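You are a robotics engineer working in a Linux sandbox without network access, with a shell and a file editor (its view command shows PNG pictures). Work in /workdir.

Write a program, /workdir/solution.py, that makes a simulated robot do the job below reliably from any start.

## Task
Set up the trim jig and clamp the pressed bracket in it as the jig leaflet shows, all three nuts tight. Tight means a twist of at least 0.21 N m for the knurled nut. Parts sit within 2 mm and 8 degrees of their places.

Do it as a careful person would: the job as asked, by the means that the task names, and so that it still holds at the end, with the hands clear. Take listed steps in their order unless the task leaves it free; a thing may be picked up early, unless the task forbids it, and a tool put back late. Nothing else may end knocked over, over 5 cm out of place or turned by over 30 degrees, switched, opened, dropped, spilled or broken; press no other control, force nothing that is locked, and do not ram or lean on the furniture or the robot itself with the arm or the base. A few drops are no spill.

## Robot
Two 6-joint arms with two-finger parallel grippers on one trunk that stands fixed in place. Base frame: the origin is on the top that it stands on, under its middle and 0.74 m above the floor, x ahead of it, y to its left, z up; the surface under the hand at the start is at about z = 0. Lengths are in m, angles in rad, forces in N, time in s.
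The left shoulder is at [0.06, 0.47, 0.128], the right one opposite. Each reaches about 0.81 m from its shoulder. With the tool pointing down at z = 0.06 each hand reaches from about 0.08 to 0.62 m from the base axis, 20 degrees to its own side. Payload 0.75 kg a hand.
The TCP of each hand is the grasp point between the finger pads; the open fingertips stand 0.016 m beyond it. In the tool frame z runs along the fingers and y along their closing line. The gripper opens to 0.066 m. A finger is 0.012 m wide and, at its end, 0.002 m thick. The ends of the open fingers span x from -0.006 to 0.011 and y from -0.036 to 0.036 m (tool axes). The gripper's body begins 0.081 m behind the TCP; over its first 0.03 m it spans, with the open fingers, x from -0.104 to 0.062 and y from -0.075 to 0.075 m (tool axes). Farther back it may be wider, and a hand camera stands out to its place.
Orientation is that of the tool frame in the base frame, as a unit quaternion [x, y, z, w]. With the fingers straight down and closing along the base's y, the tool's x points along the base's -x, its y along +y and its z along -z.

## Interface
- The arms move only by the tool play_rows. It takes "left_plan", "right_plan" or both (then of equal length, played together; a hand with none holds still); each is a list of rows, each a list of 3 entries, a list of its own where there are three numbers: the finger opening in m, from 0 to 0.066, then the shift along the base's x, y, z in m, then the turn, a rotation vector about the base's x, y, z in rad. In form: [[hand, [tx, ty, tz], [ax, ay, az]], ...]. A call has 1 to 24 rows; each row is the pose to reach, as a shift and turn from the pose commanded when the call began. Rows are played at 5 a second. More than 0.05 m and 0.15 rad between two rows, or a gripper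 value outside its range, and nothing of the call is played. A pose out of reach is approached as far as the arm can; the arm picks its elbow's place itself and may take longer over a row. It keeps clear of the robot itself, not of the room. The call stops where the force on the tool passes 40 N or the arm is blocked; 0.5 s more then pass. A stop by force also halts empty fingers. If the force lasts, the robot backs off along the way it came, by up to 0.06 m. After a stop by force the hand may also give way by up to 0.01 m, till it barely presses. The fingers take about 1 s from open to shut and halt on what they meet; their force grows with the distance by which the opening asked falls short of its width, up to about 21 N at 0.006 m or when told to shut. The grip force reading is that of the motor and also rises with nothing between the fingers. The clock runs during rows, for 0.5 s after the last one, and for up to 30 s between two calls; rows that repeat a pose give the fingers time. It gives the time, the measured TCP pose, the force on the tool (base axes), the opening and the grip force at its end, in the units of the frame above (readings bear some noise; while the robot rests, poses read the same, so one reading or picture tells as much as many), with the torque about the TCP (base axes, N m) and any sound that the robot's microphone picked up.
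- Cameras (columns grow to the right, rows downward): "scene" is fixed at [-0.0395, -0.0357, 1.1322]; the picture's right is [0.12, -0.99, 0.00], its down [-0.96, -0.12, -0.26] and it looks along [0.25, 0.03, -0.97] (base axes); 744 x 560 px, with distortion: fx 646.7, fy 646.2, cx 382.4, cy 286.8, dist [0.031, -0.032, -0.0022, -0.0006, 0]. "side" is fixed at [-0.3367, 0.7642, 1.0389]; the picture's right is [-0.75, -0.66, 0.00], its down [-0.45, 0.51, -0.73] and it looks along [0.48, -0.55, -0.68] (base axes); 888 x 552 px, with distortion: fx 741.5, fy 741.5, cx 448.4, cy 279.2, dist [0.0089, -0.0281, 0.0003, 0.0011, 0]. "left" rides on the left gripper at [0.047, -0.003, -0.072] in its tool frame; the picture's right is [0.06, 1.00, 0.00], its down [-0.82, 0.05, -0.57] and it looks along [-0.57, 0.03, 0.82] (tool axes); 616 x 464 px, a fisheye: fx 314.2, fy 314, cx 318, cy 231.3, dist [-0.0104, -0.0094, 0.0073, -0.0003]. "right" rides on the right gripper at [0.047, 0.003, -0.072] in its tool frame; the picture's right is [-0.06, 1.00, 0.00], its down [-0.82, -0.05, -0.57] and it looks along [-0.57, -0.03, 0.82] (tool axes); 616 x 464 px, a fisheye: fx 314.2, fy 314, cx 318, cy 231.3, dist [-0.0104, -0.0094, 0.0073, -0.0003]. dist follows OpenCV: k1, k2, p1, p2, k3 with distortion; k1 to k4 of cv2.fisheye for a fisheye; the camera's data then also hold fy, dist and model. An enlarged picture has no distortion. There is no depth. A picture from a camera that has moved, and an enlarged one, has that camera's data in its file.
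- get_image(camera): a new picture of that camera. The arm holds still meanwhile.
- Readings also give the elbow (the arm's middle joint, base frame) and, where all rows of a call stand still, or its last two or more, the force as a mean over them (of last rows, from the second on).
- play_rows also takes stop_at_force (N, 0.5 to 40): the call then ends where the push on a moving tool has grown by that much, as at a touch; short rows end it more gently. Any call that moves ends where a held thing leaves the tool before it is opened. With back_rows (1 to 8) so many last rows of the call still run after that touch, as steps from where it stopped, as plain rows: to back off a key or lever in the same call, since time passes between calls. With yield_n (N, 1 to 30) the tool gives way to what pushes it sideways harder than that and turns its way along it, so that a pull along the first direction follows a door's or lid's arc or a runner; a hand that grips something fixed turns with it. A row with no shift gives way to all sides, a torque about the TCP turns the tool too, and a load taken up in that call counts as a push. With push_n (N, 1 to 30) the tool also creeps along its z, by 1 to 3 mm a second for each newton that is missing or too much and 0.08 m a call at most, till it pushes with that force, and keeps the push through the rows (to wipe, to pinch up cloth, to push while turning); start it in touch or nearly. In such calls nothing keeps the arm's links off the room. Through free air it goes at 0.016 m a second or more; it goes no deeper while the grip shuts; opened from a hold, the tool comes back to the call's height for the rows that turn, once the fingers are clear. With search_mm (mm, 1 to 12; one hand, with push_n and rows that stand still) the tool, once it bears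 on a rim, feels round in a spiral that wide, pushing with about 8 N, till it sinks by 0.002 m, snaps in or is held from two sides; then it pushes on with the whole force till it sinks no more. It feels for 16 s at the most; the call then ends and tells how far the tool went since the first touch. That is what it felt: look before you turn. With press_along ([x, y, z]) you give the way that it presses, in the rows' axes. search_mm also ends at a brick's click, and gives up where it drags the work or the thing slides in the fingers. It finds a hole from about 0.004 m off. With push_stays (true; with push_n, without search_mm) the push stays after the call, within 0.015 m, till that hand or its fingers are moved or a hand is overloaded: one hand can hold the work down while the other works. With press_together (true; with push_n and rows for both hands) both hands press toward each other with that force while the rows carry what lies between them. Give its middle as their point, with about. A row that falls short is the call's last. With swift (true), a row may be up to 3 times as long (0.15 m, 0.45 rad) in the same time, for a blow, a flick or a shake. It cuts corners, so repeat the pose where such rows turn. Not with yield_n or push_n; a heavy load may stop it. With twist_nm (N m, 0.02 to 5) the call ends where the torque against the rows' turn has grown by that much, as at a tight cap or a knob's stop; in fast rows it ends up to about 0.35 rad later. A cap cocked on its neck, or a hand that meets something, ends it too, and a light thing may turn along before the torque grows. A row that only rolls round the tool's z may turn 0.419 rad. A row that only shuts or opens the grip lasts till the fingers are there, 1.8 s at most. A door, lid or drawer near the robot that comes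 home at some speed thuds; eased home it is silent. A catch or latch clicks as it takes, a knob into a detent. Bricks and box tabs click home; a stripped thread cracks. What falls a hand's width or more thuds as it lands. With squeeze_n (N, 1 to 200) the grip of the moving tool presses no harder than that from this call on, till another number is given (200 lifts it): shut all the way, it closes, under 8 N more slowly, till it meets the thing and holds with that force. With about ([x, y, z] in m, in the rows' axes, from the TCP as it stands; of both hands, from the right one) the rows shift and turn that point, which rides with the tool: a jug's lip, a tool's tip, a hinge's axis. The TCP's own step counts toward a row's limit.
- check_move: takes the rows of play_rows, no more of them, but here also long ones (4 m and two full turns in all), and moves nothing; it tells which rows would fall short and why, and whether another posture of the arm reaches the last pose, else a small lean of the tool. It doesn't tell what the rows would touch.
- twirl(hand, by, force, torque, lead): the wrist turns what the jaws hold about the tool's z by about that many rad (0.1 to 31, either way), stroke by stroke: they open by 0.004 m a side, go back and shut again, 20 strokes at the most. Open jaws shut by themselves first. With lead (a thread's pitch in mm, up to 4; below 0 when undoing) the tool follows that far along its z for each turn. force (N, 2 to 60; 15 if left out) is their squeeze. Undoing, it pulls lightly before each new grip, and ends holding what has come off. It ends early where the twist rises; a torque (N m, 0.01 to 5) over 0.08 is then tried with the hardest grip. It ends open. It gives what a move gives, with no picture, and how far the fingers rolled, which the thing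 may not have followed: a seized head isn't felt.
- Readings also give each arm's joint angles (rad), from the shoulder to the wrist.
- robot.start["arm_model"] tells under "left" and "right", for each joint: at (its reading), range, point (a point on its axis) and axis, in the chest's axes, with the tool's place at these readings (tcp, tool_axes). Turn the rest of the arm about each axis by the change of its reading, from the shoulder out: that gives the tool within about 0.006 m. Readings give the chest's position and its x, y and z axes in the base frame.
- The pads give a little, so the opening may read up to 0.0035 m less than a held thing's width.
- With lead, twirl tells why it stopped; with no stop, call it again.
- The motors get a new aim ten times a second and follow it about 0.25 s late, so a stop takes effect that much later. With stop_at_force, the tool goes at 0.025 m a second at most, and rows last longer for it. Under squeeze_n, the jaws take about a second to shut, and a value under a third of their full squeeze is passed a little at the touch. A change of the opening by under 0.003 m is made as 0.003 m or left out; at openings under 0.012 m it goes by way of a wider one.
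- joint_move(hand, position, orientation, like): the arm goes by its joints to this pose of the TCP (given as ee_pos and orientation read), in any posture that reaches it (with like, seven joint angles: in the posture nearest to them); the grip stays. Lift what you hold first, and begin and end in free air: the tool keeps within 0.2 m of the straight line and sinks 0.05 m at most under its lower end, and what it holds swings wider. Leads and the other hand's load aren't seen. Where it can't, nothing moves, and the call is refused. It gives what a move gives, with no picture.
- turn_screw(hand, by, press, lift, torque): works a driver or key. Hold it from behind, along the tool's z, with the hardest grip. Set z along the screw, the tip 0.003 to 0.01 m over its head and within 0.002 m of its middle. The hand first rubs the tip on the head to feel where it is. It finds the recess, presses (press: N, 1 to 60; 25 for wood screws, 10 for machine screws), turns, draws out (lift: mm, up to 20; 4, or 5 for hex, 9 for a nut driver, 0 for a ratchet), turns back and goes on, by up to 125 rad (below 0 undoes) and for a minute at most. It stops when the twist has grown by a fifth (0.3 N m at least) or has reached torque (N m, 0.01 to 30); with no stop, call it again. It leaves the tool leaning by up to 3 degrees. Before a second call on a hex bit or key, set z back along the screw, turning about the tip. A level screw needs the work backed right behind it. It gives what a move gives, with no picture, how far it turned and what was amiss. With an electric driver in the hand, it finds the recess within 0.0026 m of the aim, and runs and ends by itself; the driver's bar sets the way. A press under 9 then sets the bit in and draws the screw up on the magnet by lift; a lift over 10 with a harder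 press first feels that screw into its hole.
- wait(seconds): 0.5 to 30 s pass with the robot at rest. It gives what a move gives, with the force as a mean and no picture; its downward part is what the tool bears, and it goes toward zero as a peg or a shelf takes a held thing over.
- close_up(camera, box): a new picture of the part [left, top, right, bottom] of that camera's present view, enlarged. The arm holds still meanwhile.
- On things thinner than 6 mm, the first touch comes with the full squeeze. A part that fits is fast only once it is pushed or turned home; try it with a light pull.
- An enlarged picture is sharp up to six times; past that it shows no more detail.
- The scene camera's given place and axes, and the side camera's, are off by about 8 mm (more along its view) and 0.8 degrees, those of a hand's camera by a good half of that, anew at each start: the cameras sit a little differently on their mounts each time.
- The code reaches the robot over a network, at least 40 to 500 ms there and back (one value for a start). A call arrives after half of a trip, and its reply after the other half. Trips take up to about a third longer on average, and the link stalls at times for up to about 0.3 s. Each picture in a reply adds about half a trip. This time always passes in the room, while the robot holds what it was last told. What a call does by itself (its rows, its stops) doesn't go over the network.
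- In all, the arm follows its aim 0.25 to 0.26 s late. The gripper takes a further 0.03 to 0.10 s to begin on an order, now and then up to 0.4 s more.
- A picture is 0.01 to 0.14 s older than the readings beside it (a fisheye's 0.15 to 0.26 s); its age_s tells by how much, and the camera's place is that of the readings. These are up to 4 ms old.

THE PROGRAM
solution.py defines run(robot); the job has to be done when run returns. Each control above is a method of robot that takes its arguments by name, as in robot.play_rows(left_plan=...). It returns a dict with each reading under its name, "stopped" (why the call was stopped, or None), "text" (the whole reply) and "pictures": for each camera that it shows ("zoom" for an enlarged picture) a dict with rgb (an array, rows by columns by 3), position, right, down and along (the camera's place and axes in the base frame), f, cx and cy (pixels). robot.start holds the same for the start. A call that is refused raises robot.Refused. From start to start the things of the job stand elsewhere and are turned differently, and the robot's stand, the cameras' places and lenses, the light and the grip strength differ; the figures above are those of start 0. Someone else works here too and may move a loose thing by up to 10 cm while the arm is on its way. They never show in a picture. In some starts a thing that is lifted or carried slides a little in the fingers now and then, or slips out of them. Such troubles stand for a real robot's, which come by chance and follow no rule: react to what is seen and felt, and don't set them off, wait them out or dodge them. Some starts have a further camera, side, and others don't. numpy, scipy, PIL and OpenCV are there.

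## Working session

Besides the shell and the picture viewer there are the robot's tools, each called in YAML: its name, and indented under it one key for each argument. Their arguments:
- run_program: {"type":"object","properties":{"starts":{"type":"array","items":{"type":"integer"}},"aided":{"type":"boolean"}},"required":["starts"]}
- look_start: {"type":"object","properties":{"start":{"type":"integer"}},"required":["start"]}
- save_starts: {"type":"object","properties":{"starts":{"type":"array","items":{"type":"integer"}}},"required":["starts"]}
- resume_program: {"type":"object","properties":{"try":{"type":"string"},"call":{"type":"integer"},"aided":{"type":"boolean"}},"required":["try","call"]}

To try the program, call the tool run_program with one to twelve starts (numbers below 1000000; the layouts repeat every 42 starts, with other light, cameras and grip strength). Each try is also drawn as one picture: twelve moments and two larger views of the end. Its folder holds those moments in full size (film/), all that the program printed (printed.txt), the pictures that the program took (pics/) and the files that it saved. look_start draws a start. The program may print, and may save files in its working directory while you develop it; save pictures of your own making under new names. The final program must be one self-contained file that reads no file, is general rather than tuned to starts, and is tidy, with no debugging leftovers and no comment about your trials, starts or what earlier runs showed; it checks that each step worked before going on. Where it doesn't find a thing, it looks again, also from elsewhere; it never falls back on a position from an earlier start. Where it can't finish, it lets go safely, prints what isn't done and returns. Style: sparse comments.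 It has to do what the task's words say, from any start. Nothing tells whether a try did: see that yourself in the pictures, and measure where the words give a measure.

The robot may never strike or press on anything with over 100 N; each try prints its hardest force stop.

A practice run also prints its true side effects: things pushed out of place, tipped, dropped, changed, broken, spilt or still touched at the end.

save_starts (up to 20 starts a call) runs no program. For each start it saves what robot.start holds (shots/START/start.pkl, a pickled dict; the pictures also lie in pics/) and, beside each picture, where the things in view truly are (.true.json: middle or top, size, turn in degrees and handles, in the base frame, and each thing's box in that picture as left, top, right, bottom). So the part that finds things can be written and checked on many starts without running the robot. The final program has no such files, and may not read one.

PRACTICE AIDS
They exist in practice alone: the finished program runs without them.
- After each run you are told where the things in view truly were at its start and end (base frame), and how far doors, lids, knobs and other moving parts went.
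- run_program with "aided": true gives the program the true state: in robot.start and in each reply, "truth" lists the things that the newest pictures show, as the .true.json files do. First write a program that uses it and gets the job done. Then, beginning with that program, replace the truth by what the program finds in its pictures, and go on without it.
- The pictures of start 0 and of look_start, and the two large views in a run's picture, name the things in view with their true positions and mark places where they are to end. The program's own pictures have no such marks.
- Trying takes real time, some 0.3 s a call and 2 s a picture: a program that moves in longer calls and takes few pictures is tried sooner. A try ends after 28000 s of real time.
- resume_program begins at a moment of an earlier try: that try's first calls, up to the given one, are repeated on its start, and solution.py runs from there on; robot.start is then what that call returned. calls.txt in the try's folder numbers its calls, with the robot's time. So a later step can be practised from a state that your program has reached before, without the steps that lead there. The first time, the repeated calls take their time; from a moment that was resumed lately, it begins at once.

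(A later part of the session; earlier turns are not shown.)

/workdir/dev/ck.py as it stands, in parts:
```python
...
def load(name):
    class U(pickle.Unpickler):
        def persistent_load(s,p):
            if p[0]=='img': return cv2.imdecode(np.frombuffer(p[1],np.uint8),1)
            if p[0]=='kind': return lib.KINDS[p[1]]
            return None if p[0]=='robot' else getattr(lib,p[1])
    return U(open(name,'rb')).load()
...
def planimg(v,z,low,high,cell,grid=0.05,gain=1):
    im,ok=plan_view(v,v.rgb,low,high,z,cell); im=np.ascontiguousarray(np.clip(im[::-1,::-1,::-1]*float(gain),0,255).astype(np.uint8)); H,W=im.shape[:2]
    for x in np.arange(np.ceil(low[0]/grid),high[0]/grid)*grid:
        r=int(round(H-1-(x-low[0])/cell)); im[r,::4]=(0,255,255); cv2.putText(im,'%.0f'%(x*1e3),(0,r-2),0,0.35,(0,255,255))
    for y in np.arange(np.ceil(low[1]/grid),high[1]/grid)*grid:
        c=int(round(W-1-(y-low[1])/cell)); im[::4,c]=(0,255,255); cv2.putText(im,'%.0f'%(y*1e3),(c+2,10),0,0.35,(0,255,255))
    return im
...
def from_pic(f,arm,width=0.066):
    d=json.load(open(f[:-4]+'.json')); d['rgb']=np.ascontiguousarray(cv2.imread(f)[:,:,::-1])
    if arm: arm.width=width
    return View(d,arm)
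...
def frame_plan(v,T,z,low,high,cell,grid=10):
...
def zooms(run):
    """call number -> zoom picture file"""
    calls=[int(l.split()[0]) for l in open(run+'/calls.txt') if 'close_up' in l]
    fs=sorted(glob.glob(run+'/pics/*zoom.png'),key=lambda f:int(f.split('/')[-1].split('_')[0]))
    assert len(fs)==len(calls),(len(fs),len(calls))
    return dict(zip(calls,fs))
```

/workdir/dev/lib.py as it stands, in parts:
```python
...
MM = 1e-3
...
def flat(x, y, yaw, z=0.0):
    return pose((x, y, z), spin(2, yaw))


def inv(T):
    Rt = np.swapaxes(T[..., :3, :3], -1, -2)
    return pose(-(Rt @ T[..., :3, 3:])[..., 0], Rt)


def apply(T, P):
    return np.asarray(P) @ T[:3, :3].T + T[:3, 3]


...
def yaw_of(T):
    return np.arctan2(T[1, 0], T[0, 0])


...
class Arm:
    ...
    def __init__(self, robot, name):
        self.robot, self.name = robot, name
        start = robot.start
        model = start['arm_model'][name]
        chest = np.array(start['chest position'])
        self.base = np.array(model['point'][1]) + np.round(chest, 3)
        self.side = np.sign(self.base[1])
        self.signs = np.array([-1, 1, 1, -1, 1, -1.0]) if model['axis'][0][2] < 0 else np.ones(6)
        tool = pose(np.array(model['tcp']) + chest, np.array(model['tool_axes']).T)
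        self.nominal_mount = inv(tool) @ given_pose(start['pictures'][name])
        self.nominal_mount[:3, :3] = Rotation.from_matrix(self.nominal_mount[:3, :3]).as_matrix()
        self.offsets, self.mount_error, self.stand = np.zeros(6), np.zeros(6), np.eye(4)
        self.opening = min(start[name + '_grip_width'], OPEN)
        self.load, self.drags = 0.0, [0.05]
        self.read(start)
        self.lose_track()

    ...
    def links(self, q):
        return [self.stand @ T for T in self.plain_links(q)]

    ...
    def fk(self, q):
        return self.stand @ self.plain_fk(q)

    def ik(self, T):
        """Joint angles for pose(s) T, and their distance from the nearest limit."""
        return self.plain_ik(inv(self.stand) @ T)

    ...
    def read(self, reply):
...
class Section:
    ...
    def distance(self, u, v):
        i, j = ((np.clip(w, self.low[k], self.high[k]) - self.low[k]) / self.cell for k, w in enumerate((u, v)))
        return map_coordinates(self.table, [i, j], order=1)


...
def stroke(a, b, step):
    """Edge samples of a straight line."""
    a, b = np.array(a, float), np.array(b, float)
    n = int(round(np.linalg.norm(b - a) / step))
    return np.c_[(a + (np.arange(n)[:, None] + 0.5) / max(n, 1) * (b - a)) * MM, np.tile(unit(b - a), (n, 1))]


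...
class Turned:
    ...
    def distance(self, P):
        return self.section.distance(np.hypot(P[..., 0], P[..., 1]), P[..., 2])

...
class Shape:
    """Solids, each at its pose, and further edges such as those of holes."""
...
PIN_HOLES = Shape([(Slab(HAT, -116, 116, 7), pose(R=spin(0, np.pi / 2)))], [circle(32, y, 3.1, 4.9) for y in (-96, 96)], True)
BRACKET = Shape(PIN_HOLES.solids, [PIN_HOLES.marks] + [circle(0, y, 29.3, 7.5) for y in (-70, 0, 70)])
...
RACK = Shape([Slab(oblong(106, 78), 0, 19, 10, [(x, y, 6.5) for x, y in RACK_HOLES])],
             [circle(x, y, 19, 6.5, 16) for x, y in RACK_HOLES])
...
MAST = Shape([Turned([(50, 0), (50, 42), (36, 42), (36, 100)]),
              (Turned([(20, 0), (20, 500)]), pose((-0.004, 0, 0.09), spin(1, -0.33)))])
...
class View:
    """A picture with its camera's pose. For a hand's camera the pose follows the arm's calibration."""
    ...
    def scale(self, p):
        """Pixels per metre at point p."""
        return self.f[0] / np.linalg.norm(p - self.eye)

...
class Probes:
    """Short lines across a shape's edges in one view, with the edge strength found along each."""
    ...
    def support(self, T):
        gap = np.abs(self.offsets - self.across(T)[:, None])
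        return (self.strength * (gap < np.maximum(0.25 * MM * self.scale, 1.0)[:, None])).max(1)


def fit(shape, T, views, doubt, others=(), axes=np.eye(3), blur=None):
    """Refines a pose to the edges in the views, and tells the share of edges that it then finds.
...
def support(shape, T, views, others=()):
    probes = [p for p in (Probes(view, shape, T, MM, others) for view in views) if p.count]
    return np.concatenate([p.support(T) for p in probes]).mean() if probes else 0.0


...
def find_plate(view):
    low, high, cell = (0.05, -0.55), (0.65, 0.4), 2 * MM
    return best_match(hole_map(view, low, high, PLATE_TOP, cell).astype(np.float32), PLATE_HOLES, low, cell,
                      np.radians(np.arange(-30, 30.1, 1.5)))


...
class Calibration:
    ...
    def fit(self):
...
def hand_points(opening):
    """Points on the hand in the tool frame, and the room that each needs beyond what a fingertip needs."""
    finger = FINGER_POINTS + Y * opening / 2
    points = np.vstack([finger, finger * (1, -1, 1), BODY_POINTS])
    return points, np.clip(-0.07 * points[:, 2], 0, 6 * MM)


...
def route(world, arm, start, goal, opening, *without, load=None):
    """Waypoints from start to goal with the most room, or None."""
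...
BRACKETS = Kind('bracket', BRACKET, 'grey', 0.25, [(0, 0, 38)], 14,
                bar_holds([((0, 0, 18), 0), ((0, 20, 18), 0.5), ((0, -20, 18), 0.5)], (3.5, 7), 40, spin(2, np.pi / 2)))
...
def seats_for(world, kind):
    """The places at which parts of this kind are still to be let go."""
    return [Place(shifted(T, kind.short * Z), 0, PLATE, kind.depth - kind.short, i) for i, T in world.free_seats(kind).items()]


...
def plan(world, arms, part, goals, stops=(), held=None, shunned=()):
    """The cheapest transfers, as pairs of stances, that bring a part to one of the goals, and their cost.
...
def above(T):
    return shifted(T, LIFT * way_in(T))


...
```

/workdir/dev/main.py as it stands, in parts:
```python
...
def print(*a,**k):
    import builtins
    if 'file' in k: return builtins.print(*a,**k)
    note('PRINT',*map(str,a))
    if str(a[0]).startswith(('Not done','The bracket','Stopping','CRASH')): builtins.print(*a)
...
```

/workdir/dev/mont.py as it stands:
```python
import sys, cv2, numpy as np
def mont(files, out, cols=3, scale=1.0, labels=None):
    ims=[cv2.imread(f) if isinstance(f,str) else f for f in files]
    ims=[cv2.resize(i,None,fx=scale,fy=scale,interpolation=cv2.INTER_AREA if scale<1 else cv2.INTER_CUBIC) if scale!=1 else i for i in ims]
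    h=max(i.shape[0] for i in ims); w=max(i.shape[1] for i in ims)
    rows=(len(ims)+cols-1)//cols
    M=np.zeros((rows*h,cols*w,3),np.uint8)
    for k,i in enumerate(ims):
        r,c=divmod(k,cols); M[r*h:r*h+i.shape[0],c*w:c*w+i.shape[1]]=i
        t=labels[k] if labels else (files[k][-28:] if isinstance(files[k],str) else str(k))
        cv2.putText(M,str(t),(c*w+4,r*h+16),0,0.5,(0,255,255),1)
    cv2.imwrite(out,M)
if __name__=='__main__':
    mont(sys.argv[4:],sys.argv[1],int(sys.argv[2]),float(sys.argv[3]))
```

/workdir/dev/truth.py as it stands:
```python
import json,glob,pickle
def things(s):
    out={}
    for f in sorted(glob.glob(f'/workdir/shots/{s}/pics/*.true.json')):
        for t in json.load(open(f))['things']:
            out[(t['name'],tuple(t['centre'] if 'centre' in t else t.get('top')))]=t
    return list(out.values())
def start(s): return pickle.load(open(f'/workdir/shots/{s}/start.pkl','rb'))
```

View /tmp/m.png

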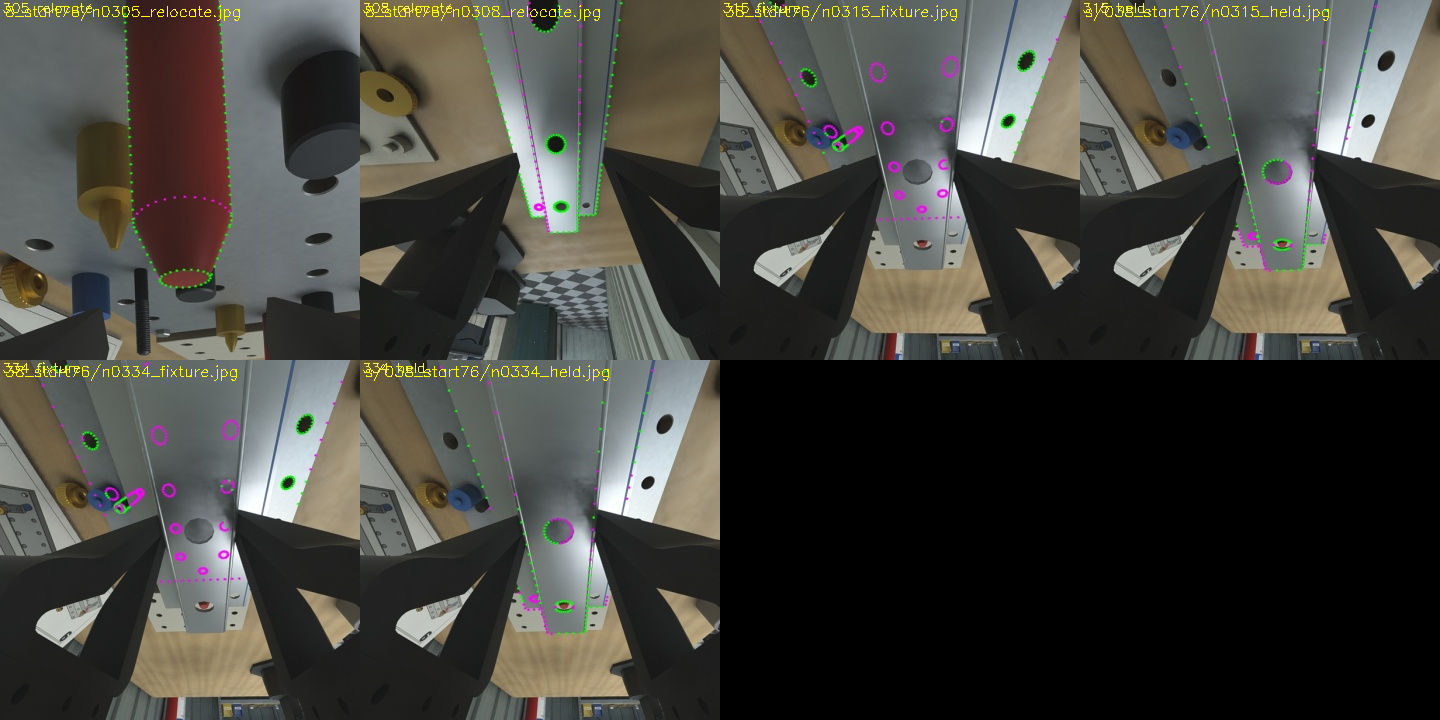

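```bash
cd /workdir; python3 dev/sum.py runs/038_start64 runs/038_start69 | cut -c1-260; tail -22 runs/038_start69/calls.txt | cut -c1-200; ls runs/038_start69/film
```

```text
## runs/038_start64 465 END 122.13
   75 -- rest button l(319,309,35 t0 o37) l(260,-5,41 t0 o37)
     94 settled [ 0.23 -0.63 1.87 -10.4 -4.81 -0.83] 2.5 0
     97 settled [ 0.74 0.63 -0.97 -7.4 -5.84 -0.63] -2.5 0
     101 settled [ 0.81 -0.97 0.35 -8.7 -0.93 1.06] 0 2
     103 settled [-1.15 0.29 1.96 0.6 -0.59 3.19] 0 -2
     106 replanned l(261,-3,41 t1 o37)
   195 -- heel post l(230,279,18 t29 o37) l(186,-192,41 t62 o37)
     200 PRINT Recovering: the fingers missed the part.
     200 TEXT stops so far: 1, the hardest at 49 N
   218 -- heel post l(193,335,21 t0 o37) l(130,151,22 t0 o37)
     222 landed [-0.6 0.93 -5.05 3.21 1.18 -0.51] None
   233 -- heel post r(130,144,16 t40 o37) r(378,-101,42 t50 o37)
     249 settled [-0.46 -0.06 -0.47 -3.61 4.11 0.3 ] 2.5 0
   397 -- nut r(161,-95,23 t0 o42) r(356,-101,85 t0 o42)
   {'relocate': 0.51, 'held': 0.52, 'fixture': 0.34}
## runs/038_start69 114 END 43.73
     73 find bracket 1.16 [ 265.35 -486.99 14.68] 0.0
     81 find locating pin 1.17 [187.19 331.84 10.93] 90.0
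     91 find heel post 1.06 [ 2.68 171.82 20.31] 17.76
     100 find rest button 1.02 [317.02 119.28 16.71] 101.9
     109 find rest button 1.04 [321.81 121.51 14.79] 34.24
     109 find rest button 0.98 [ 637.3 -331.84 13.32] 59.49
     111 PRINT Stopping: the right arm was stopped: stopped in row 16 (right hand): the force on the tool passed its limit at 41 N (the readings are from a
     114 PRINT Not done: 3 x rest button to be seated, 2 x locating pin to be seated, 3 x heel post to be seated, 2 x guide post to be seated, 1 x bracket 
   {}
93 239.6 s play_rows
94 239.9 s get_image
95 244.1 s play_rows
96 244.4 s get_image
97 248.8 s play_rows
98 249.1 s get_image
99 253.3 s play_rows
100 253.6 s get_image
101 259.8 s play_rows
102 262.6 s play_rows
103 262.9 s get_image
104 267.1 s play_rows
105 267.4 s get_image
106 271.8 s play_rows
107 272.1 s get_image
108 276.3 s play_rows
109 276.6 s get_image
110 282.2 s play_rows
111 286.1 s play_rows
112 287.6 s play_rows
113 288.6 s joint_move
114 293.0 s play_rows
00_0s.png
01_18s.png
02_36s.png
03_59s.png
04_72s.png
05_101s.png
06_116s.png
07_140s.png
08_181s.png
09_235s.png
10_263s.png
11_293s.png
```

View /workdir/runs/038_start69/film.png

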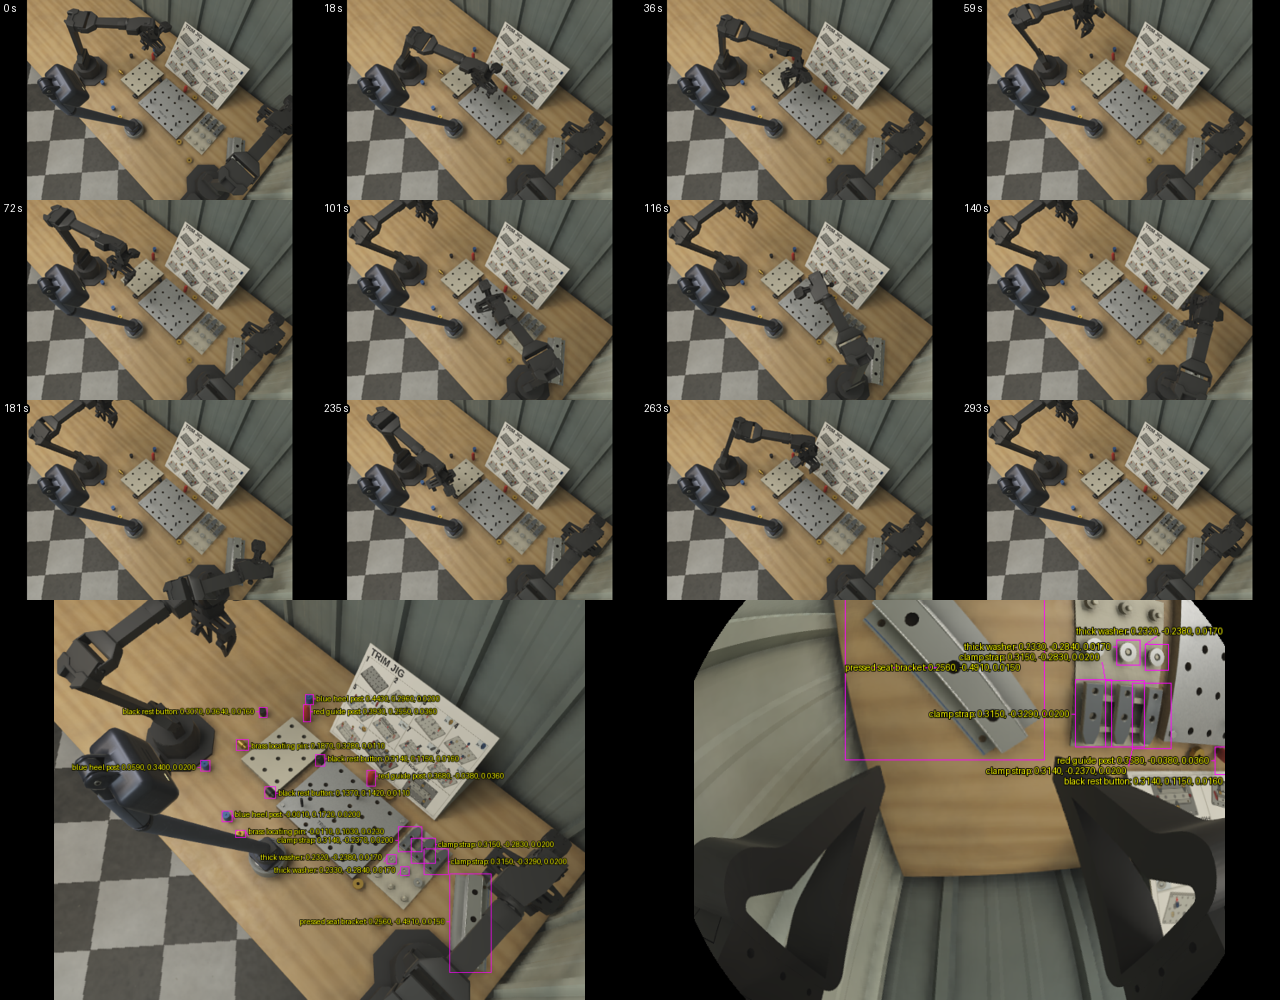

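```bash
cd /workdir/dev; cat > w1.py <<'E'
from ck import *
import truth
ims=[]
for s in (0,27,22,10,40,34,33,14):
    st=truth.start(s); v=View(st['pictures']['scene'])
    sc,plate=find_plate(v)
    im=planimg(v,0.0,(-0.2,-1.0),(0.9,0.9),0.004,0.1)
    cv2.putText(im,'%d plate %.0f %.0f'%(s,*(plate[:2,3]*1e3)),(40,265),0,0.5,(0,0,255),2)
    ims.append(im)
cv2.imwrite('/tmp/m.png',np.vstack([np.hstack(ims[i:i+3]+[ims[0]*0]*(3-len(ims[i:i+3]))) for i in (0,3,6)]))
E
python3 w1.py
```

```text
(no output)
```

View /tmp/m.png

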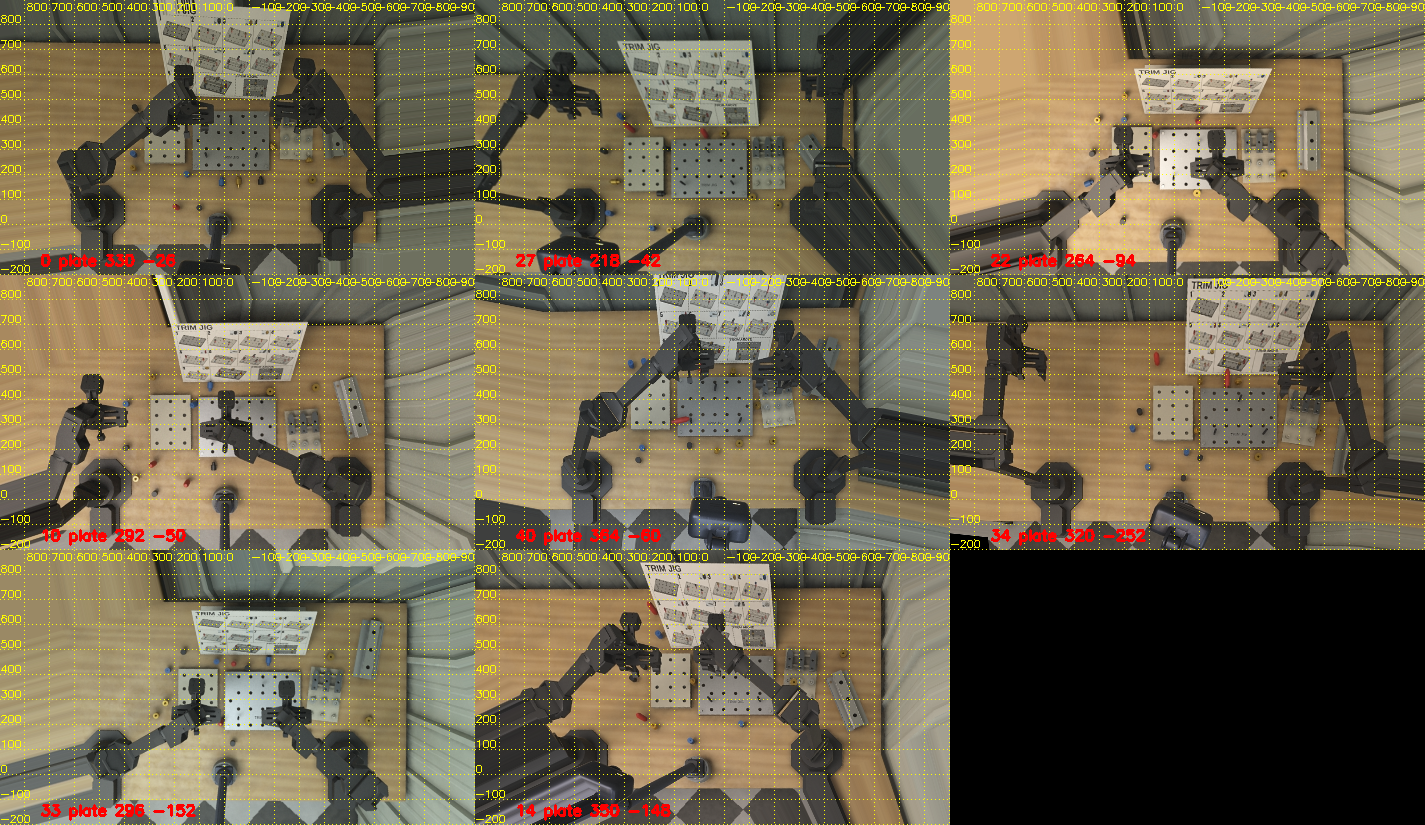

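View /workdir/runs/038_start76/film.png

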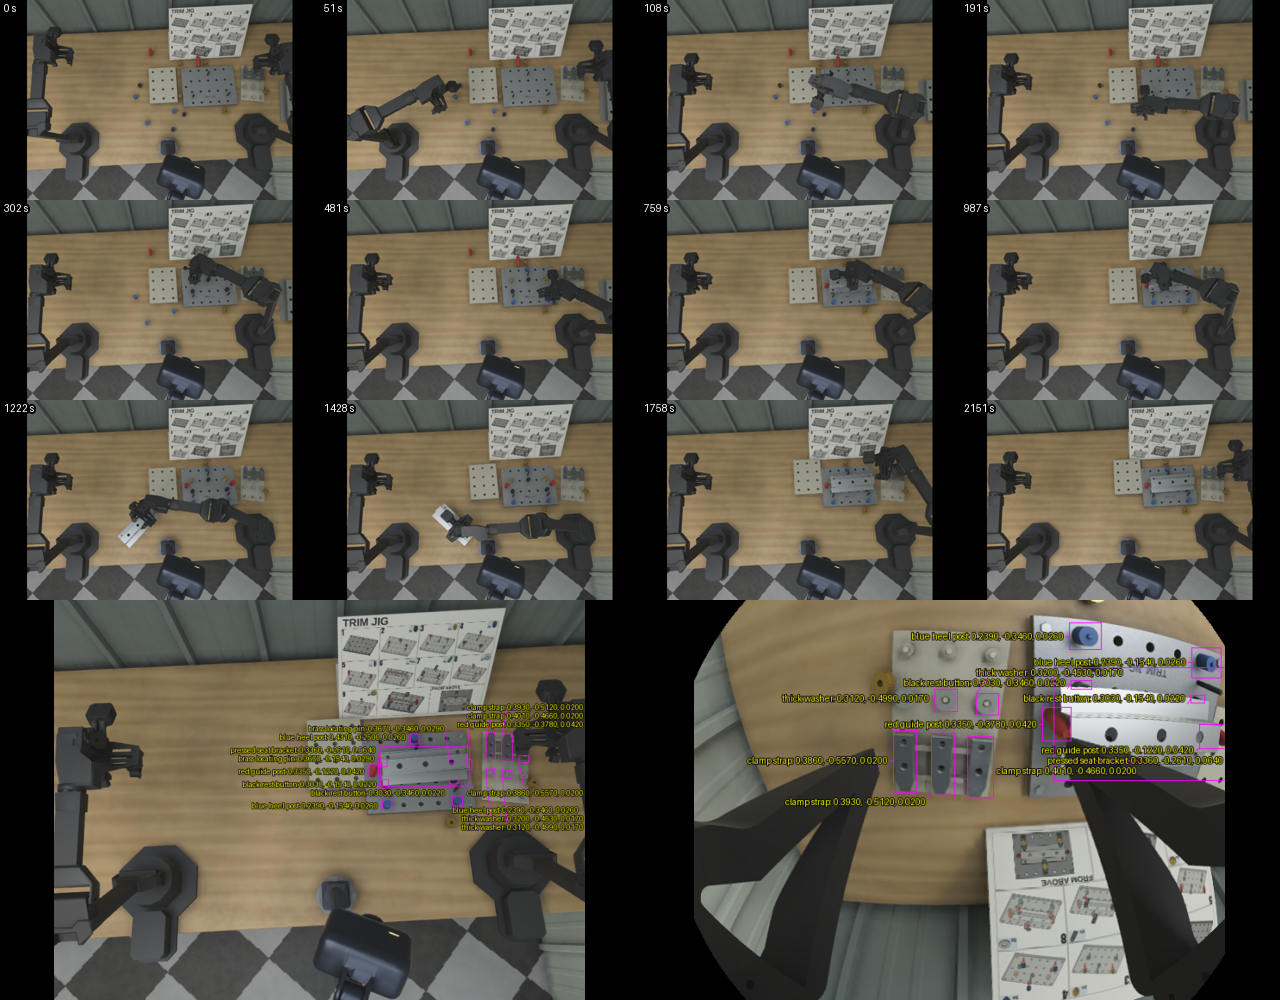

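```bash
cd /workdir; awk '$1>=500 && $1<=536' runs/038_start76/log.txt | cut -c1-200; sed -n '520,530p' runs/038_start76/calls.txt; ls runs/038_start76/*.pkl | tr '\n' ' '; awk '$1>=190 && $1<=201' runs/038_start64/log.txt | cut -c1-250; cd dev;  python3 - <<'E'
from ck import *
import glob
for f in sorted(glob.glob('../data/w*.pkl'))+glob.glob('../runs/038*/ck.pkl'):
    a,W=load(f); print(f[-14:],W.plate[:2,3]*1e3,round((W.right_wall-W.plate[1,3])*1e3),end=' | ')
E
```

```text
500 replanned r(134,166,24 t28 o55)
503 held 0.57 [-0.2   0.11  0.02] [ 0.11 -0.37 -0.08]
505 pushed [-0.59 -0.52 -0.26 -4.63 -4.8   1.  ]
508 relocate 0.65 [ 0.87 -0.6   1.  ] 0.23
508 -- bracket r(132,168,26 t40 o55) r(333,-249,64 t40 o55)
511 relocate 0.67 [-1.22 -0.32  0.4 ] 0.03
512 landed [ 1.1  -0.02 -2.47 -0.1   1.82  3.43] None
516 PRINT Recovering: the hand does not get to the part.
516 TROUBLE the hand does not get to the part 
516 TEXT 
518 -- bracket r(148,150,23 t28 o55) r(333,-224,61 t28 o55)
521 relocate 0.66 [ 1.1   0.46 -0.  ] 0.1
522 landed [-1.04  1.99 -0.37 -4.46  4.38  0.8 ] None
525 gripped [ 0.02 -0.2  -1.71 -8.73 -5.63 -4.97] 38.8
527 PRINT Setting the bracket down: the right arm was stopped: stopped in row 4 (right hand): the arm was blocked; the commanded pose is now the measured one.
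529 replanned r(333,-224,62 t29 o55)
530 PRINT Setting the bracket down: the right arm was stopped: stopped in row 6 (right hand): the arm was blocked; the commanded pose is now the measured one.
532 replanned r(149,151,24 t29 o55)
534 held 0.67 [ 1.04  0.44 -0.73] [-0.57  3.94 -0.55]
536 pushed [-0.4  -0.73 -0.74 -3.41 -2.61  1.83]
520 1100.4 s play_rows
521 1100.5 s close_up
522 1102.2 s play_rows
523 1103.1 s play_rows
524 1104.1 s play_rows
525 1105.1 s play_rows
526 1106.5 s play_rows
527 1107.9 s play_rows
528 1109.3 s play_rows
529 1110.1 s joint_move
530 1112.0 s play_rows
runs/038_start76/ck.pkl runs/038_start76/t168.pkl runs/038_start76/t424.pkl runs/038_start76/t516.pkl runs/038_start76/t577.pkl runs/038_start76/t583.pkl runs/038_start76/t628.pkl runs/038_start76/t666.pkl runs/038_start76/t770.pkl runs/038_start76/t853.pkl runs/038_start76/t860.pkl runs/038_start76/w0.pkl 190 settled [ 0.91  0.87 -1.33  5.97 -2.09 -1.9 ] 0 0
191 entered [ -0.28  -0.4    8.77 -15.52  -6.24  -2.37]
192 pushed [-0.42  0.01 -0.36 -2.05  2.49  1.36]
195 relocate 0.73 [-0.06 -0.14  0.46] 0.22
195 -- heel post l(230,279,18 t29 o37) l(186,-192,41 t62 o37)
197 relocate 0.72 [0.57 0.72 0.38] 0.05
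198 landed [-0.49 -0.05 -0.62  0.95  0.26  2.29] None
199 gripped [  3.46  -1.55   0.2   -3.02 -18.3   -8.65] 24.5
200 PRINT Recovering: the fingers missed the part.
200 TROUBLE the fingers missed the part 
200 TEXT stops so far: 1, the hardest at 49 N
../data/w0.pkl [337.51 -44.88] -580 | ../data/w1.pkl [334.21 -50.93] -579 | ./data/w19.pkl [331.65 -97.43] -578 | ../data/w2.pkl [340.54 -49.83] -575 | ./data/w20.pkl [335.77 -50.12] -580 | ./data/w24.pkl [ 339.2  -146.81] -578 | ../data/w3.pkl [336.74 -54.63] -580 | ./data/w31.pkl [331.71 -51.21] -574 | ./data/w37.pkl [ 340.55 -148.49] -577 | ../data/w5.pkl [333.65 -50.24] -575 | ../data/w8.pkl [333.02 -58.48] -582 | start66/ck.pkl [ 340.46 -145.06] -593 | start69/ck.pkl [239.25 -45.7 ] -592 | start64/ck.pkl [ 287.63 -101.07] -592 | start76/ck.pkl [ 332.54 -250.67] -532 | 
```

```bash
cd /workdir/dev; cat > b1.py <<'E'
from ck import *
for t in (516,577,628,666,770):
    arms,W=load(f'../runs/038_start76/t{t}.pkl'); arm=arms[1]
    br=[p for p in W.parts if p.kind is BRACKETS][0]
    T=arm.tool; P=apply(T,hand_points(arm.opening)[0]); d=MAST.distance(P,0.3)
    _,fore,tool=arm.links(arm.q)
    L=np.vstack([tool[:3,3]+tool[:3,2]*np.linspace(-0.1,-0.2,5)[:,None],fore[:3,3]+fore[:3,2]*np.linspace(0,0.3,15)[:,None]])
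    print(t,T[:3,3]*1e3,arm.q,'mast gap',d.min()*1e3,P[d.argmin()]*1e3,'link',MAST.distance(L,0.3).min()*1e3,L[MAST.distance(L,0.3).argmin()]*1e3,'bracket',br.T[:3,3]*1e3,np.degrees(yaw_of(br.T)), 'rack',W.fixtures[RACK][:2,3]*1e3)
    if t==516:
        tr=plan(W,arms,br,seats_for(W,BRACKETS),(),None,[(arm,T)])[1]; a,b=tr[0]
        q0=arm.ik(above(a.tool))[0]; q1=arm.ik(above(b.tool))[0]
        path=route(W,arm,q0,q1,0.0,br,load=apply(inv(a.hold.G),BRACKET.skin if 0 else BRACKETS.skin))
        for q in [q0]+path: print('   ',q,arm.fk(q)[:3,3]*1e3)
E
python3 b1.py; cd ..; python3 dev/mont.py /tmp/m.png 4 1 runs/038_start64/n0197* runs/038_start76/n0521* runs/038_start76/n0534_held* runs/038_start76/n0563_held*
```

```text
516 [130.86 166.18  21.56] [ 1.28  0.96  0.87  0.71  1.06 -1.35] mast gap 29.999999999999027 [104.16 153.88   9.38] link 30.00000000000008 [174.16 -82.08 219.44] bracket [129.64 169.09   0.54] -135.0469206863602 rack [352.88   6.98]
    [1.33 1.   0.55 0.43 1.34 2.06] [134.17 164.58  68.08]
    [1.31 0.73 0.7  0.43 1.46 2.11] [128.97 120.12 180.  ]
    [ 0.86  0.23  1.52 -0.31  1.77 -0.72] [ 332.55 -244.29  180.  ]
    [ 0.86  0.3   1.68 -0.3   1.55 -0.65] [ 332.55 -244.29  105.54]
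577 [147.06 138.86  68.22] [ 1.3   0.97  0.61  0.41  1.42 -1.08] mast gap 30.00000000000008 [149.48 135.58 147.69] link 30.00000000000008 [184.86 -13.07 250.57] bracket [129.7  170.33   0.68] -135.30062485417798 rack [352.88   6.98]
628 [148.84 150.14  18.81] [1.29 0.98 0.76 0.46 1.2  1.96] mast gap 29.999999999999027 [162.86 174.68   4.2 ] link 30.00000000000008 [ 135.22 -197.5   246.76] bracket [130.47 169.24   0.58] 45.18962878040739 rack [352.88   6.98]
666 [135.07 164.72  93.68] [ 1.28  0.92  0.7   0.63  1.25 -1.19] mast gap 30.00000000000008 [129.19 143.38 149.3 ] link 30.00000000000008 [191.69 111.62 191.66] bracket [129.4  168.92   0.69] 45.10540843436401 rack [352.88   6.98]
770 [142.93 177.01  20.52] [ 1.55  1.08  0.56 -0.39  1.22 -2.27] mast gap 29.07952274424473 [40.33 51.08 94.23] link 30.00000000000008 [ 96.55 142.73 131.42] bracket [130. 170.   0.] -45.000000000000014 rack [352.88   6.98]
```

View /tmp/m.png

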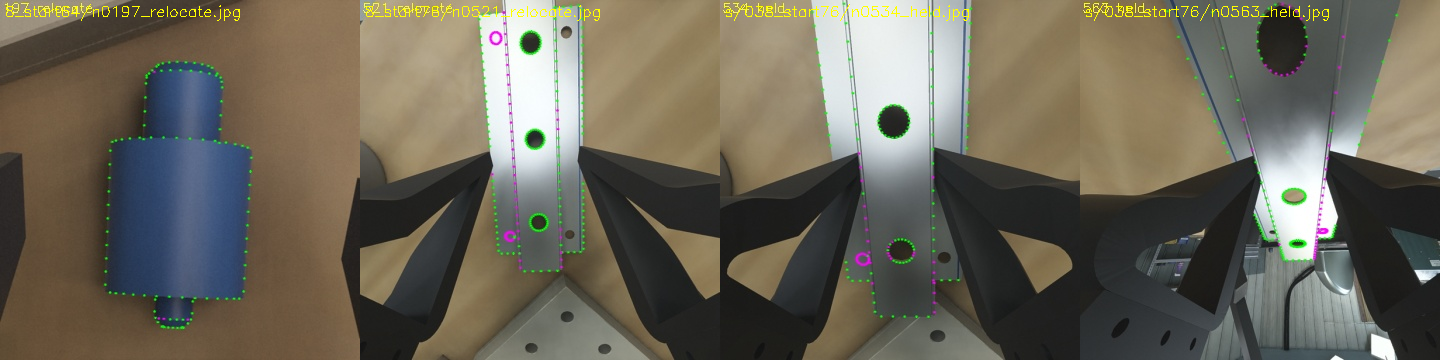

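```bash
cd /workdir/dev; ls ../runs/038_start76/pics | head -8; cat > b2.py <<'E'
from ck import *
import re,os
def survey(run,arms,upto=200):
    fs=sorted(glob.glob(run+'/pics/*.png'),key=lambda f:int(f.split('/')[-1].split('_')[0]))
    out=[]
    for f in fs:
        n=f.split('_')[-1][:-4]
        if n=='zoom': break
        if n in('left','right') and int(f.split('/')[-1].split('_')[0])>0: out.append(from_pic(f,arms[n=='right']))
    return out
if __name__=='__main__':
  LINE=Shape(PIN_HOLES.solids,[stroke((x,-105,3.1),(x,105,3.1),10) for x in (41.2,42.8)],True)
  ims=[]
  for run in ['../runs/038_start76','../runs/038_start64','../runs/038_start66','../runs/036_start0','../runs/036_start3','../runs/036_start19','../runs/036_start31']:
    arms,W=load(run+'/w0.pkl'); br=[p for p in W.parts if p.kind is BRACKETS][0]
    views=survey(run,arms); near=[v for v in views if v.scale(br.T[:3,3])>700]
    F=br.T@flat(0,0,np.pi)
    print(run,len(views),len(near),'survey holes',[round(float(support(PIN_HOLES,S,near)),2) for S in (br.T,F)],'line',[round(float(support(LINE,S,near)),2) for S in (br.T,F)],'n',[sum(Probes(v,PIN_HOLES,S,MM).count for v in near) for S in (br.T,F)])
    L=open(run+'/log.txt').read().splitlines(); i=[k for k,l in enumerate(L) if '-- bracket' in l][0]; n=int(L[i+1].split()[0])
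    v=from_pic(zooms(run)[n],arms[1],0.055); T,f=fit(BRACKET,br.T,[v],[2*MM,2*MM,1.2*MM,0.004,0.004,0.05]); F=T@flat(0,0,np.pi)
    print('    zoom',round(f,2),[round(float(support(PIN_HOLES,S,[v])),2) for S in (T,F)],'line',[round(float(support(LINE,S,[v])),2) for S in (T,F)],[Probes(v,PIN_HOLES,S,MM).count for S in (T,F)])
    ims.append(frame_plan(v,T,3,(-55,-125),(55,125),0.5))
  cv2.imwrite('/tmp/m.png',np.hstack(ims))
E
python3 b2.py
```

```text
000_left.json
000_left.png
000_right.json
000_right.png
000_scene.json
000_scene.png
000_side.json
000_side.png
../runs/038_start76 42 12 survey holes [0.04, 0.23] line [0.0, 0.09] n [200, 21]
    zoom 0.71 [0.01, 0.95] line [0.0, 0.0] [24, 24]
../runs/038_start64 35 9 survey holes [0.45, 0.12] line [0.19, 0.17] n [141, 32]
    zoom 0.73 [0.72, 0.02] line [0.02, 0.0] [48, 48]
../runs/038_start66 41 6 survey holes [0.76, 0.0] line [0.3, 0.37] n [72, 0]
    zoom 0.84 [0.91, 0.02] line [0.03, 0.0] [24, 24]
../runs/036_start0 40 18 survey holes [0.42, 0.02] line [0.21, 0.01] n [267, 483]
    zoom 0.78 [0.83, 0.04] line [0.11, 0.0] [37, 30]
../runs/036_start3 40 17 survey holes [0.57, 0.13] line [0.21, 0.11] n [371, 129]
    zoom 0.76 [0.87, 0.01] line [0.04, 0.0] [30, 24]
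../runs/036_start19 36 8 survey holes [0.3, 0.03] line [0.04, 0.0] n [34, 128]
    zoom 0.76 [0.86, 0.01] line [0.1, 0.0] [24, 24]
../runs/036_start31 36 12 survey holes [0.61, 0.01] line [0.19, 0.0] n [99, 254]
    zoom 0.73 [0.84, 0.01] line [0.09, 0.0] [24, 24]
```

View /tmp/m.png

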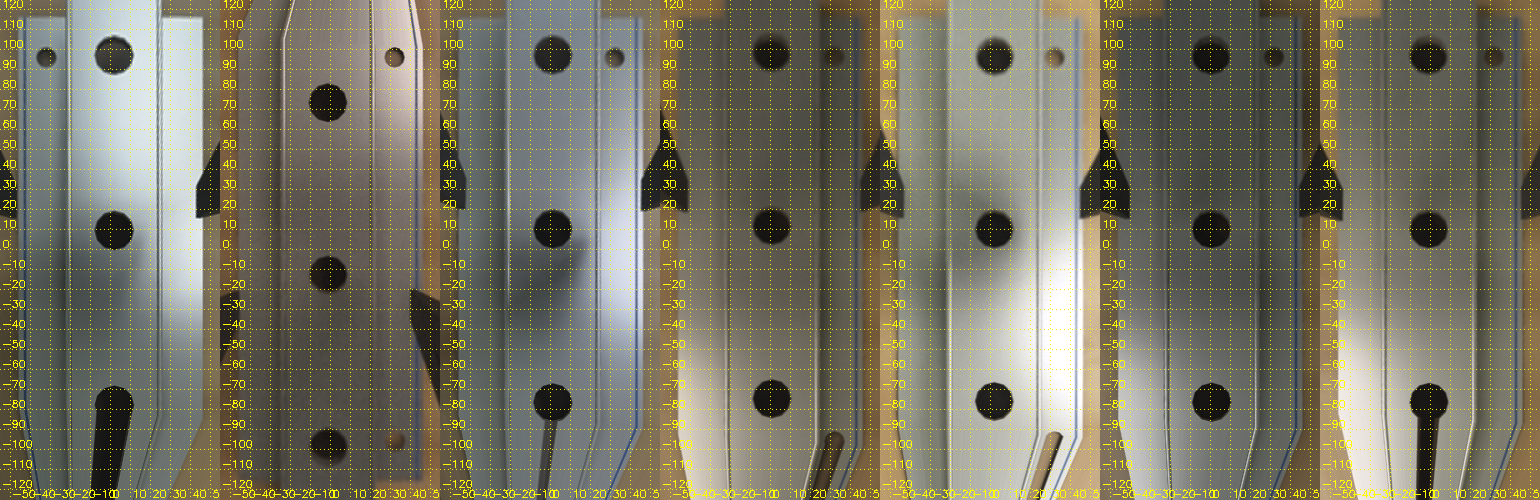

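```bash
cd /workdir; f(){ awk -v a=$2 -v b=$3 '$1>=a && $1<=b' runs/038_start$1/log.txt | cut -c1-130; echo; }; f 64 75 116; f 76 224 260; f 66 145 200
```

```text
75 find bracket 1.21 [ 359.01 -540.95   14.7 ] 0.0
75 find rest button 1.45 [314.11 308.95  15.9 ] 0.0
75 find rest button 1.41 [ 53.09 191.14  15.99] 0.0
75 find nut 1.38 [ 130.31 -301.74    8.5 ] 0.0
75 find guide post 1.35 [437.28 -98.94  36.11] 0.0
75 find nut 1.33 [ 221.91 -434.01    8.57] 0.0
75 find heel post 1.32 [197.01 325.76  10.9 ] 90.0
75 find heel post 1.31 [225.6  264.94  10.96] 90.0
75 find guide post 1.29 [386.1   63.82  36.03] 0.0
75 find heel post 1.28 [444.73 184.87  20.06] 0.0
75 find nut 1.26 [156.86 -95.04   8.58] 0.0
75 find locating pin 1.24 [535.72 182.81  23.01] 0.0
75 find locating pin 1.23 [444.17 288.28  23.07] 0.0
75 find rest button 1.22 [206.32  66.22  16.44] 47.71
75 == install rest button 38.05
75 -- rest button l(319,309,35 t0 o37) l(260,-5,41 t0 o37)
78 relocate 0.63 [0.36 0.5  1.24] 0.04
79 landed [-1.89  1.02 -3.57 -0.86  3.13 -2.32] None
81 gripped [-1.27 -0.25 -0.25 -0.77  2.94 -3.01] 20.7
84 held 0.72 [0.11 0.54 0.06] [ 0.52  0.02 -0.  ]
84 fixture 0.83 [ 0.38  0.27 -0.16]
88 settled [-0.64  0.48 -0.88  4.56  3.04 -0.95] 0 0
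89 entered [-1.46  1.67 -0.67  4.99  3.42 -3.32]
94 settled [  0.23  -0.63   1.87 -10.4   -4.81  -0.83] 2.5 0
95 entered [ -3.2    0.89  -0.59 -10.78  -5.48  -1.68]
97 settled [ 0.74  0.63 -0.97 -7.4  -5.84 -0.63] -2.5 0
98 entered [  3.45  -0.41  -0.51 -16.13 -11.14  -0.1 ]
101 settled [ 0.81 -0.97  0.35 -8.7  -0.93  1.06] 0 2
102 entered [  0.93  -2.58  -0.27 -13.78  -6.67   3.23]
103 settled [-1.15  0.29  1.96  0.6  -0.59  3.19] 0 -2
104 entered [-1.54  2.93 -0.42  0.52 -0.55  1.03]
106 replanned l(261,-3,41 t1 o37)
108 held 0.7 [ 0.02  0.01 -0.14] [-0.19 -0.1   0.  ]
108 fixture 0.74 [0.06 0.32 0.37]
109 settled [ 0.44  0.28 -1.29  1.94  0.19 -1.34] 0 0
110 entered [ -0.24  -0.67   7.29 -17.01  -6.04  -2.06]
111 pushed [-0.26  0.18  0.16  1.84 -0.1   2.2 ]
114 relocate 0.68 [ 0.31 -0.18  0.46] 0.19
114 -- rest button l(52,191,36 t28 o37) l(319,-100,42 t28 o37)
116 relocate 0.69 [-0.23  0.54  0.73] 0.18

224 relocate 0.89 [-1.15  0.66 -0.26] 0.33
224 -- heel post r(266,7,44 t0 o37) r(241,-347,42 t0 o37)
228 relocate 0.85 [ 1.04 -0.24  0.1 ] 0.1
229 landed [-1.16  0.47 -1.41  0.57 -0.15 -3.44] None
231 gripped [ 0.8   0.12  1.42 -0.52 -8.3   5.27] 20.5
235 held 0.75 [-0.82  0.46  0.09] [ 0.04 -0.18 -0.  ]
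235 fixture 0.45 [0.18 0.56 0.13]
236 settled [-0.14 -0.87 -0.86  2.17  2.61 -4.67] 0 0
237 entered [  0.53   0.55   2.44  20.36 -24.43   2.33]
240 settled [ 0.62 -0.94 -0.11 -1.29  3.21 -0.99] 2.5 0
241 entered [ -2.9   -1.61   0.14   5.93 -10.54   0.22]
242 settled [-0.72 -0.52  0.16 -4.43 -0.47 -0.27] -2.5 0
243 entered [  1.11   0.66   2.02  12.01 -16.13   2.29]
245 settled [ -0.55   0.27  -0.45 -12.15   9.13  -0.99] 0 2
246 entered [ 0.23 -2.29  0.06 -2.12 -8.18 -0.41]
247 settled [ 0.82  0.48 -0.02 -4.8  -4.71  2.32] 0 -2
248 entered [  1.22   0.77   2.5    3.4  -24.31   6.54]
250 replanned r(241,-347,41 t0 o37)
252 held 0.76 [-0.26 -0.   -0.08] [-0.28 -3.41 -0.01]
252 fixture 0.45 [0.28 0.4  0.18]
253 settled [ 0.33 -0.18 -1.23  0.68 -0.98 -0.24] 0 0
254 entered [  0.26   0.37   2.82  18.35 -25.17   0.89]
255 pushed [ 0.36  0.48  0.08  2.55 -5.05  1.07]
258 relocate 0.84 [0.4  0.1  0.59] 0.18
258 == install guide post 58.88
258 -- guide post l(555,70,46 t28 o36) l(333,-122,52 t28 o36)

145 relocate 0.79 [-0.11 -0.47  0.45] 0.03
145 -- locating pin l(519,159,36 t15 o37) l(373,-50,42 t15 o37)
149 relocate 0.68 [0.36 0.41 0.62] 0.04
150 landed [-0.92 -1.46 -1.94 -0.7  -0.43  0.35] None
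152 gripped [ 0.37  0.49  0.51 10.38 -5.5  -1.9 ] 20.7
155 held 0.8 [ 0.32  0.34 -0.07] [-0.48  0.1   0.13]
155 fixture 0.74 [ 0.77 -0.19  0.13]
158 settled [ -1.01  -0.25   0.49 -10.36   3.22  -1.86] 0 0
159 entered [ -2.15   0.36  -0.09 -14.07   5.05   0.48]
164 settled [  0.81  -0.91   2.82 -22.72 -13.66   1.28] 2.5 0
165 entered [ -0.92   2.14   0.4  -20.45 -16.51  -0.3 ]
170 settled [ 0.39  1.12 -1.   -0.21 -5.71  4.1 ] -2.5 0
171 entered [  1.97  -2.95   7.9  -13.84 -16.1    1.79]
172 pushed [ 0.18 -0.81 -3.86  5.02  2.93  1.69]
174 replanned l(373,-50,41 t15 o37)
176 held 0.81 [-0.86  0.03 -0.31] [ 0.41 -8.31 -0.08]
176 fixture 0.64 [0.55 0.04 0.15]
177 settled [-0.27 -0.35 -0.44  1.74 -3.51  0.57] 0 0
178 entered [  0.93  -0.96  11.57 -13.45 -12.4    1.11]
179 pushed [ 0.45 -0.08 -0.62 -1.08  3.35  3.04]
180 PRINT Recovering: a pose is out of reach.
180 TROUBLE a pose is out of reach 
180 TEXT 
182 -- locating pin r(372,-53,41 t0 o37) r(372,-53,41 t0 o37)
185 relocate 0.74 [ 0.19 -0.75  0.24] 0.04
186 landed [-0.66 -0.16 -0.74 -0.41 -4.23  5.53] None
187 gripped [-0.42  0.18  1.   -1.67 -3.29  5.57] 20.7
190 held 0.83 [-0.15  0.82 -0.35] [-0.18  0.14 -0.  ]
190 fixture 0.82 [ 0.78 -0.33 -0.17]
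191 settled [ 0.23  0.93  0.76  3.   -2.54  1.18] 0 0
192 entered [  0.08   1.49   6.44  15.23 -12.08   1.27]
193 pushed [-0.11  0.63 -0.75 -0.62  1.28 -0.32]
196 relocate 0.75 [ 0.31 -0.36  0.35] 0.03
196 == install heel post 54.6
196 -- heel post r(177,-30,37 t0 o37) r(240,-48,42 t0 o37)
198 relocate 0.87 [ 0.22  0.61 -0.47] 0.11
199 landed [-0.99  0.03 -1.92  2.76 -4.14 -2.17] None
```

```bash
cd /workdir/dev; cat > r1.py <<'E'
from ck import *
import truth
R={}
for s in range(42):
    st=truth.start(s); v=View(st['pictures']['scene'])
    th=truth.things(s)
    sc,plate=find_plate(v)
    for t in th:
        c=np.array(t.get('centre') or t['top']); R.setdefault(t['name'],[]).append(np.r_[c[:2]-plate[:2,3],c[:2]])
for k,v in R.items(): print(k,np.min(v,0)*1e3,np.max(v,0)*1e3)
E
python3 r1.py; cut -c1-100 ../runs/038_start69/log.txt | head -30
```

```text
black rest button [-280. -141.   29. -275.] [306. 461. 620. 411.]
brass locating pin [-254.  -96.  -11. -238.] [277. 453. 613. 388.]
red guide post [-258. -110.   70. -205.] [305. 431. 633. 392.]
blue heel post [-260.  -70.   -1. -212.] [296. 432. 616. 398.]
pressed seat bracket [-102. -499.  225. -684.] [ 195. -361.  491. -430.]
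clamp strap [   2. -350.  294. -557.] [ 117. -177.  441. -237.]
thick washer [ -80. -312.  212. -499.] [  31. -177.  354. -238.]
73 find bracket 1.16 [ 265.35 -486.99   14.68] 0.0
81 find bracket 1.19 [ 265.47 -486.78   14.67] 0.0
81 find rest button 1.48 [307.02 368.79  16.11] 0.0
81 find nut 1.43 [ 125.67 -217.13    8.41] 0.0
81 find nut 1.39 [  93.84 -319.73    8.41] 0.0
81 find locating pin 1.39 [ -7.63 104.1   23.13] 0.0
81 find guide post 1.36 [393.8  260.91  36.1 ] 0.0
81 find nut 1.36 [ 379.31 -100.35    8.55] 0.0
81 find rest button 1.35 [140.06 145.02  10.98] 90.0
81 find heel post 1.28 [ 59.8  342.36  19.99] 0.0
81 find heel post 1.24 [443.94 302.17  19.96] 0.0
81 find guide post 1.18 [372.6  -31.94  35.97] 0.0
81 find locating pin 1.17 [187.19 331.84  10.93] 90.0
91 find locating pin 1.26 [187.4  331.95  11.09] 90.0
91 find heel post 1.06 [  2.68 171.82  20.31] 17.76
100 find heel post 1.35 [  1.55 173.42  20.07] 0.0
100 find rest button 1.02 [317.02 119.28  16.71] 101.9
109 find rest button 1.04 [321.81 121.51  14.79] 34.24
109 find rest button 0.98 [ 637.3  -331.84   13.32] 59.49
111 PRINT Stopping: the right arm was stopped: stopped in row 16 (right hand): the force on the tool
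114 PRINT Not done: 3 x rest button to be seated, 2 x locating pin to be seated, 3 x heel post to be
114 END 43.73
```

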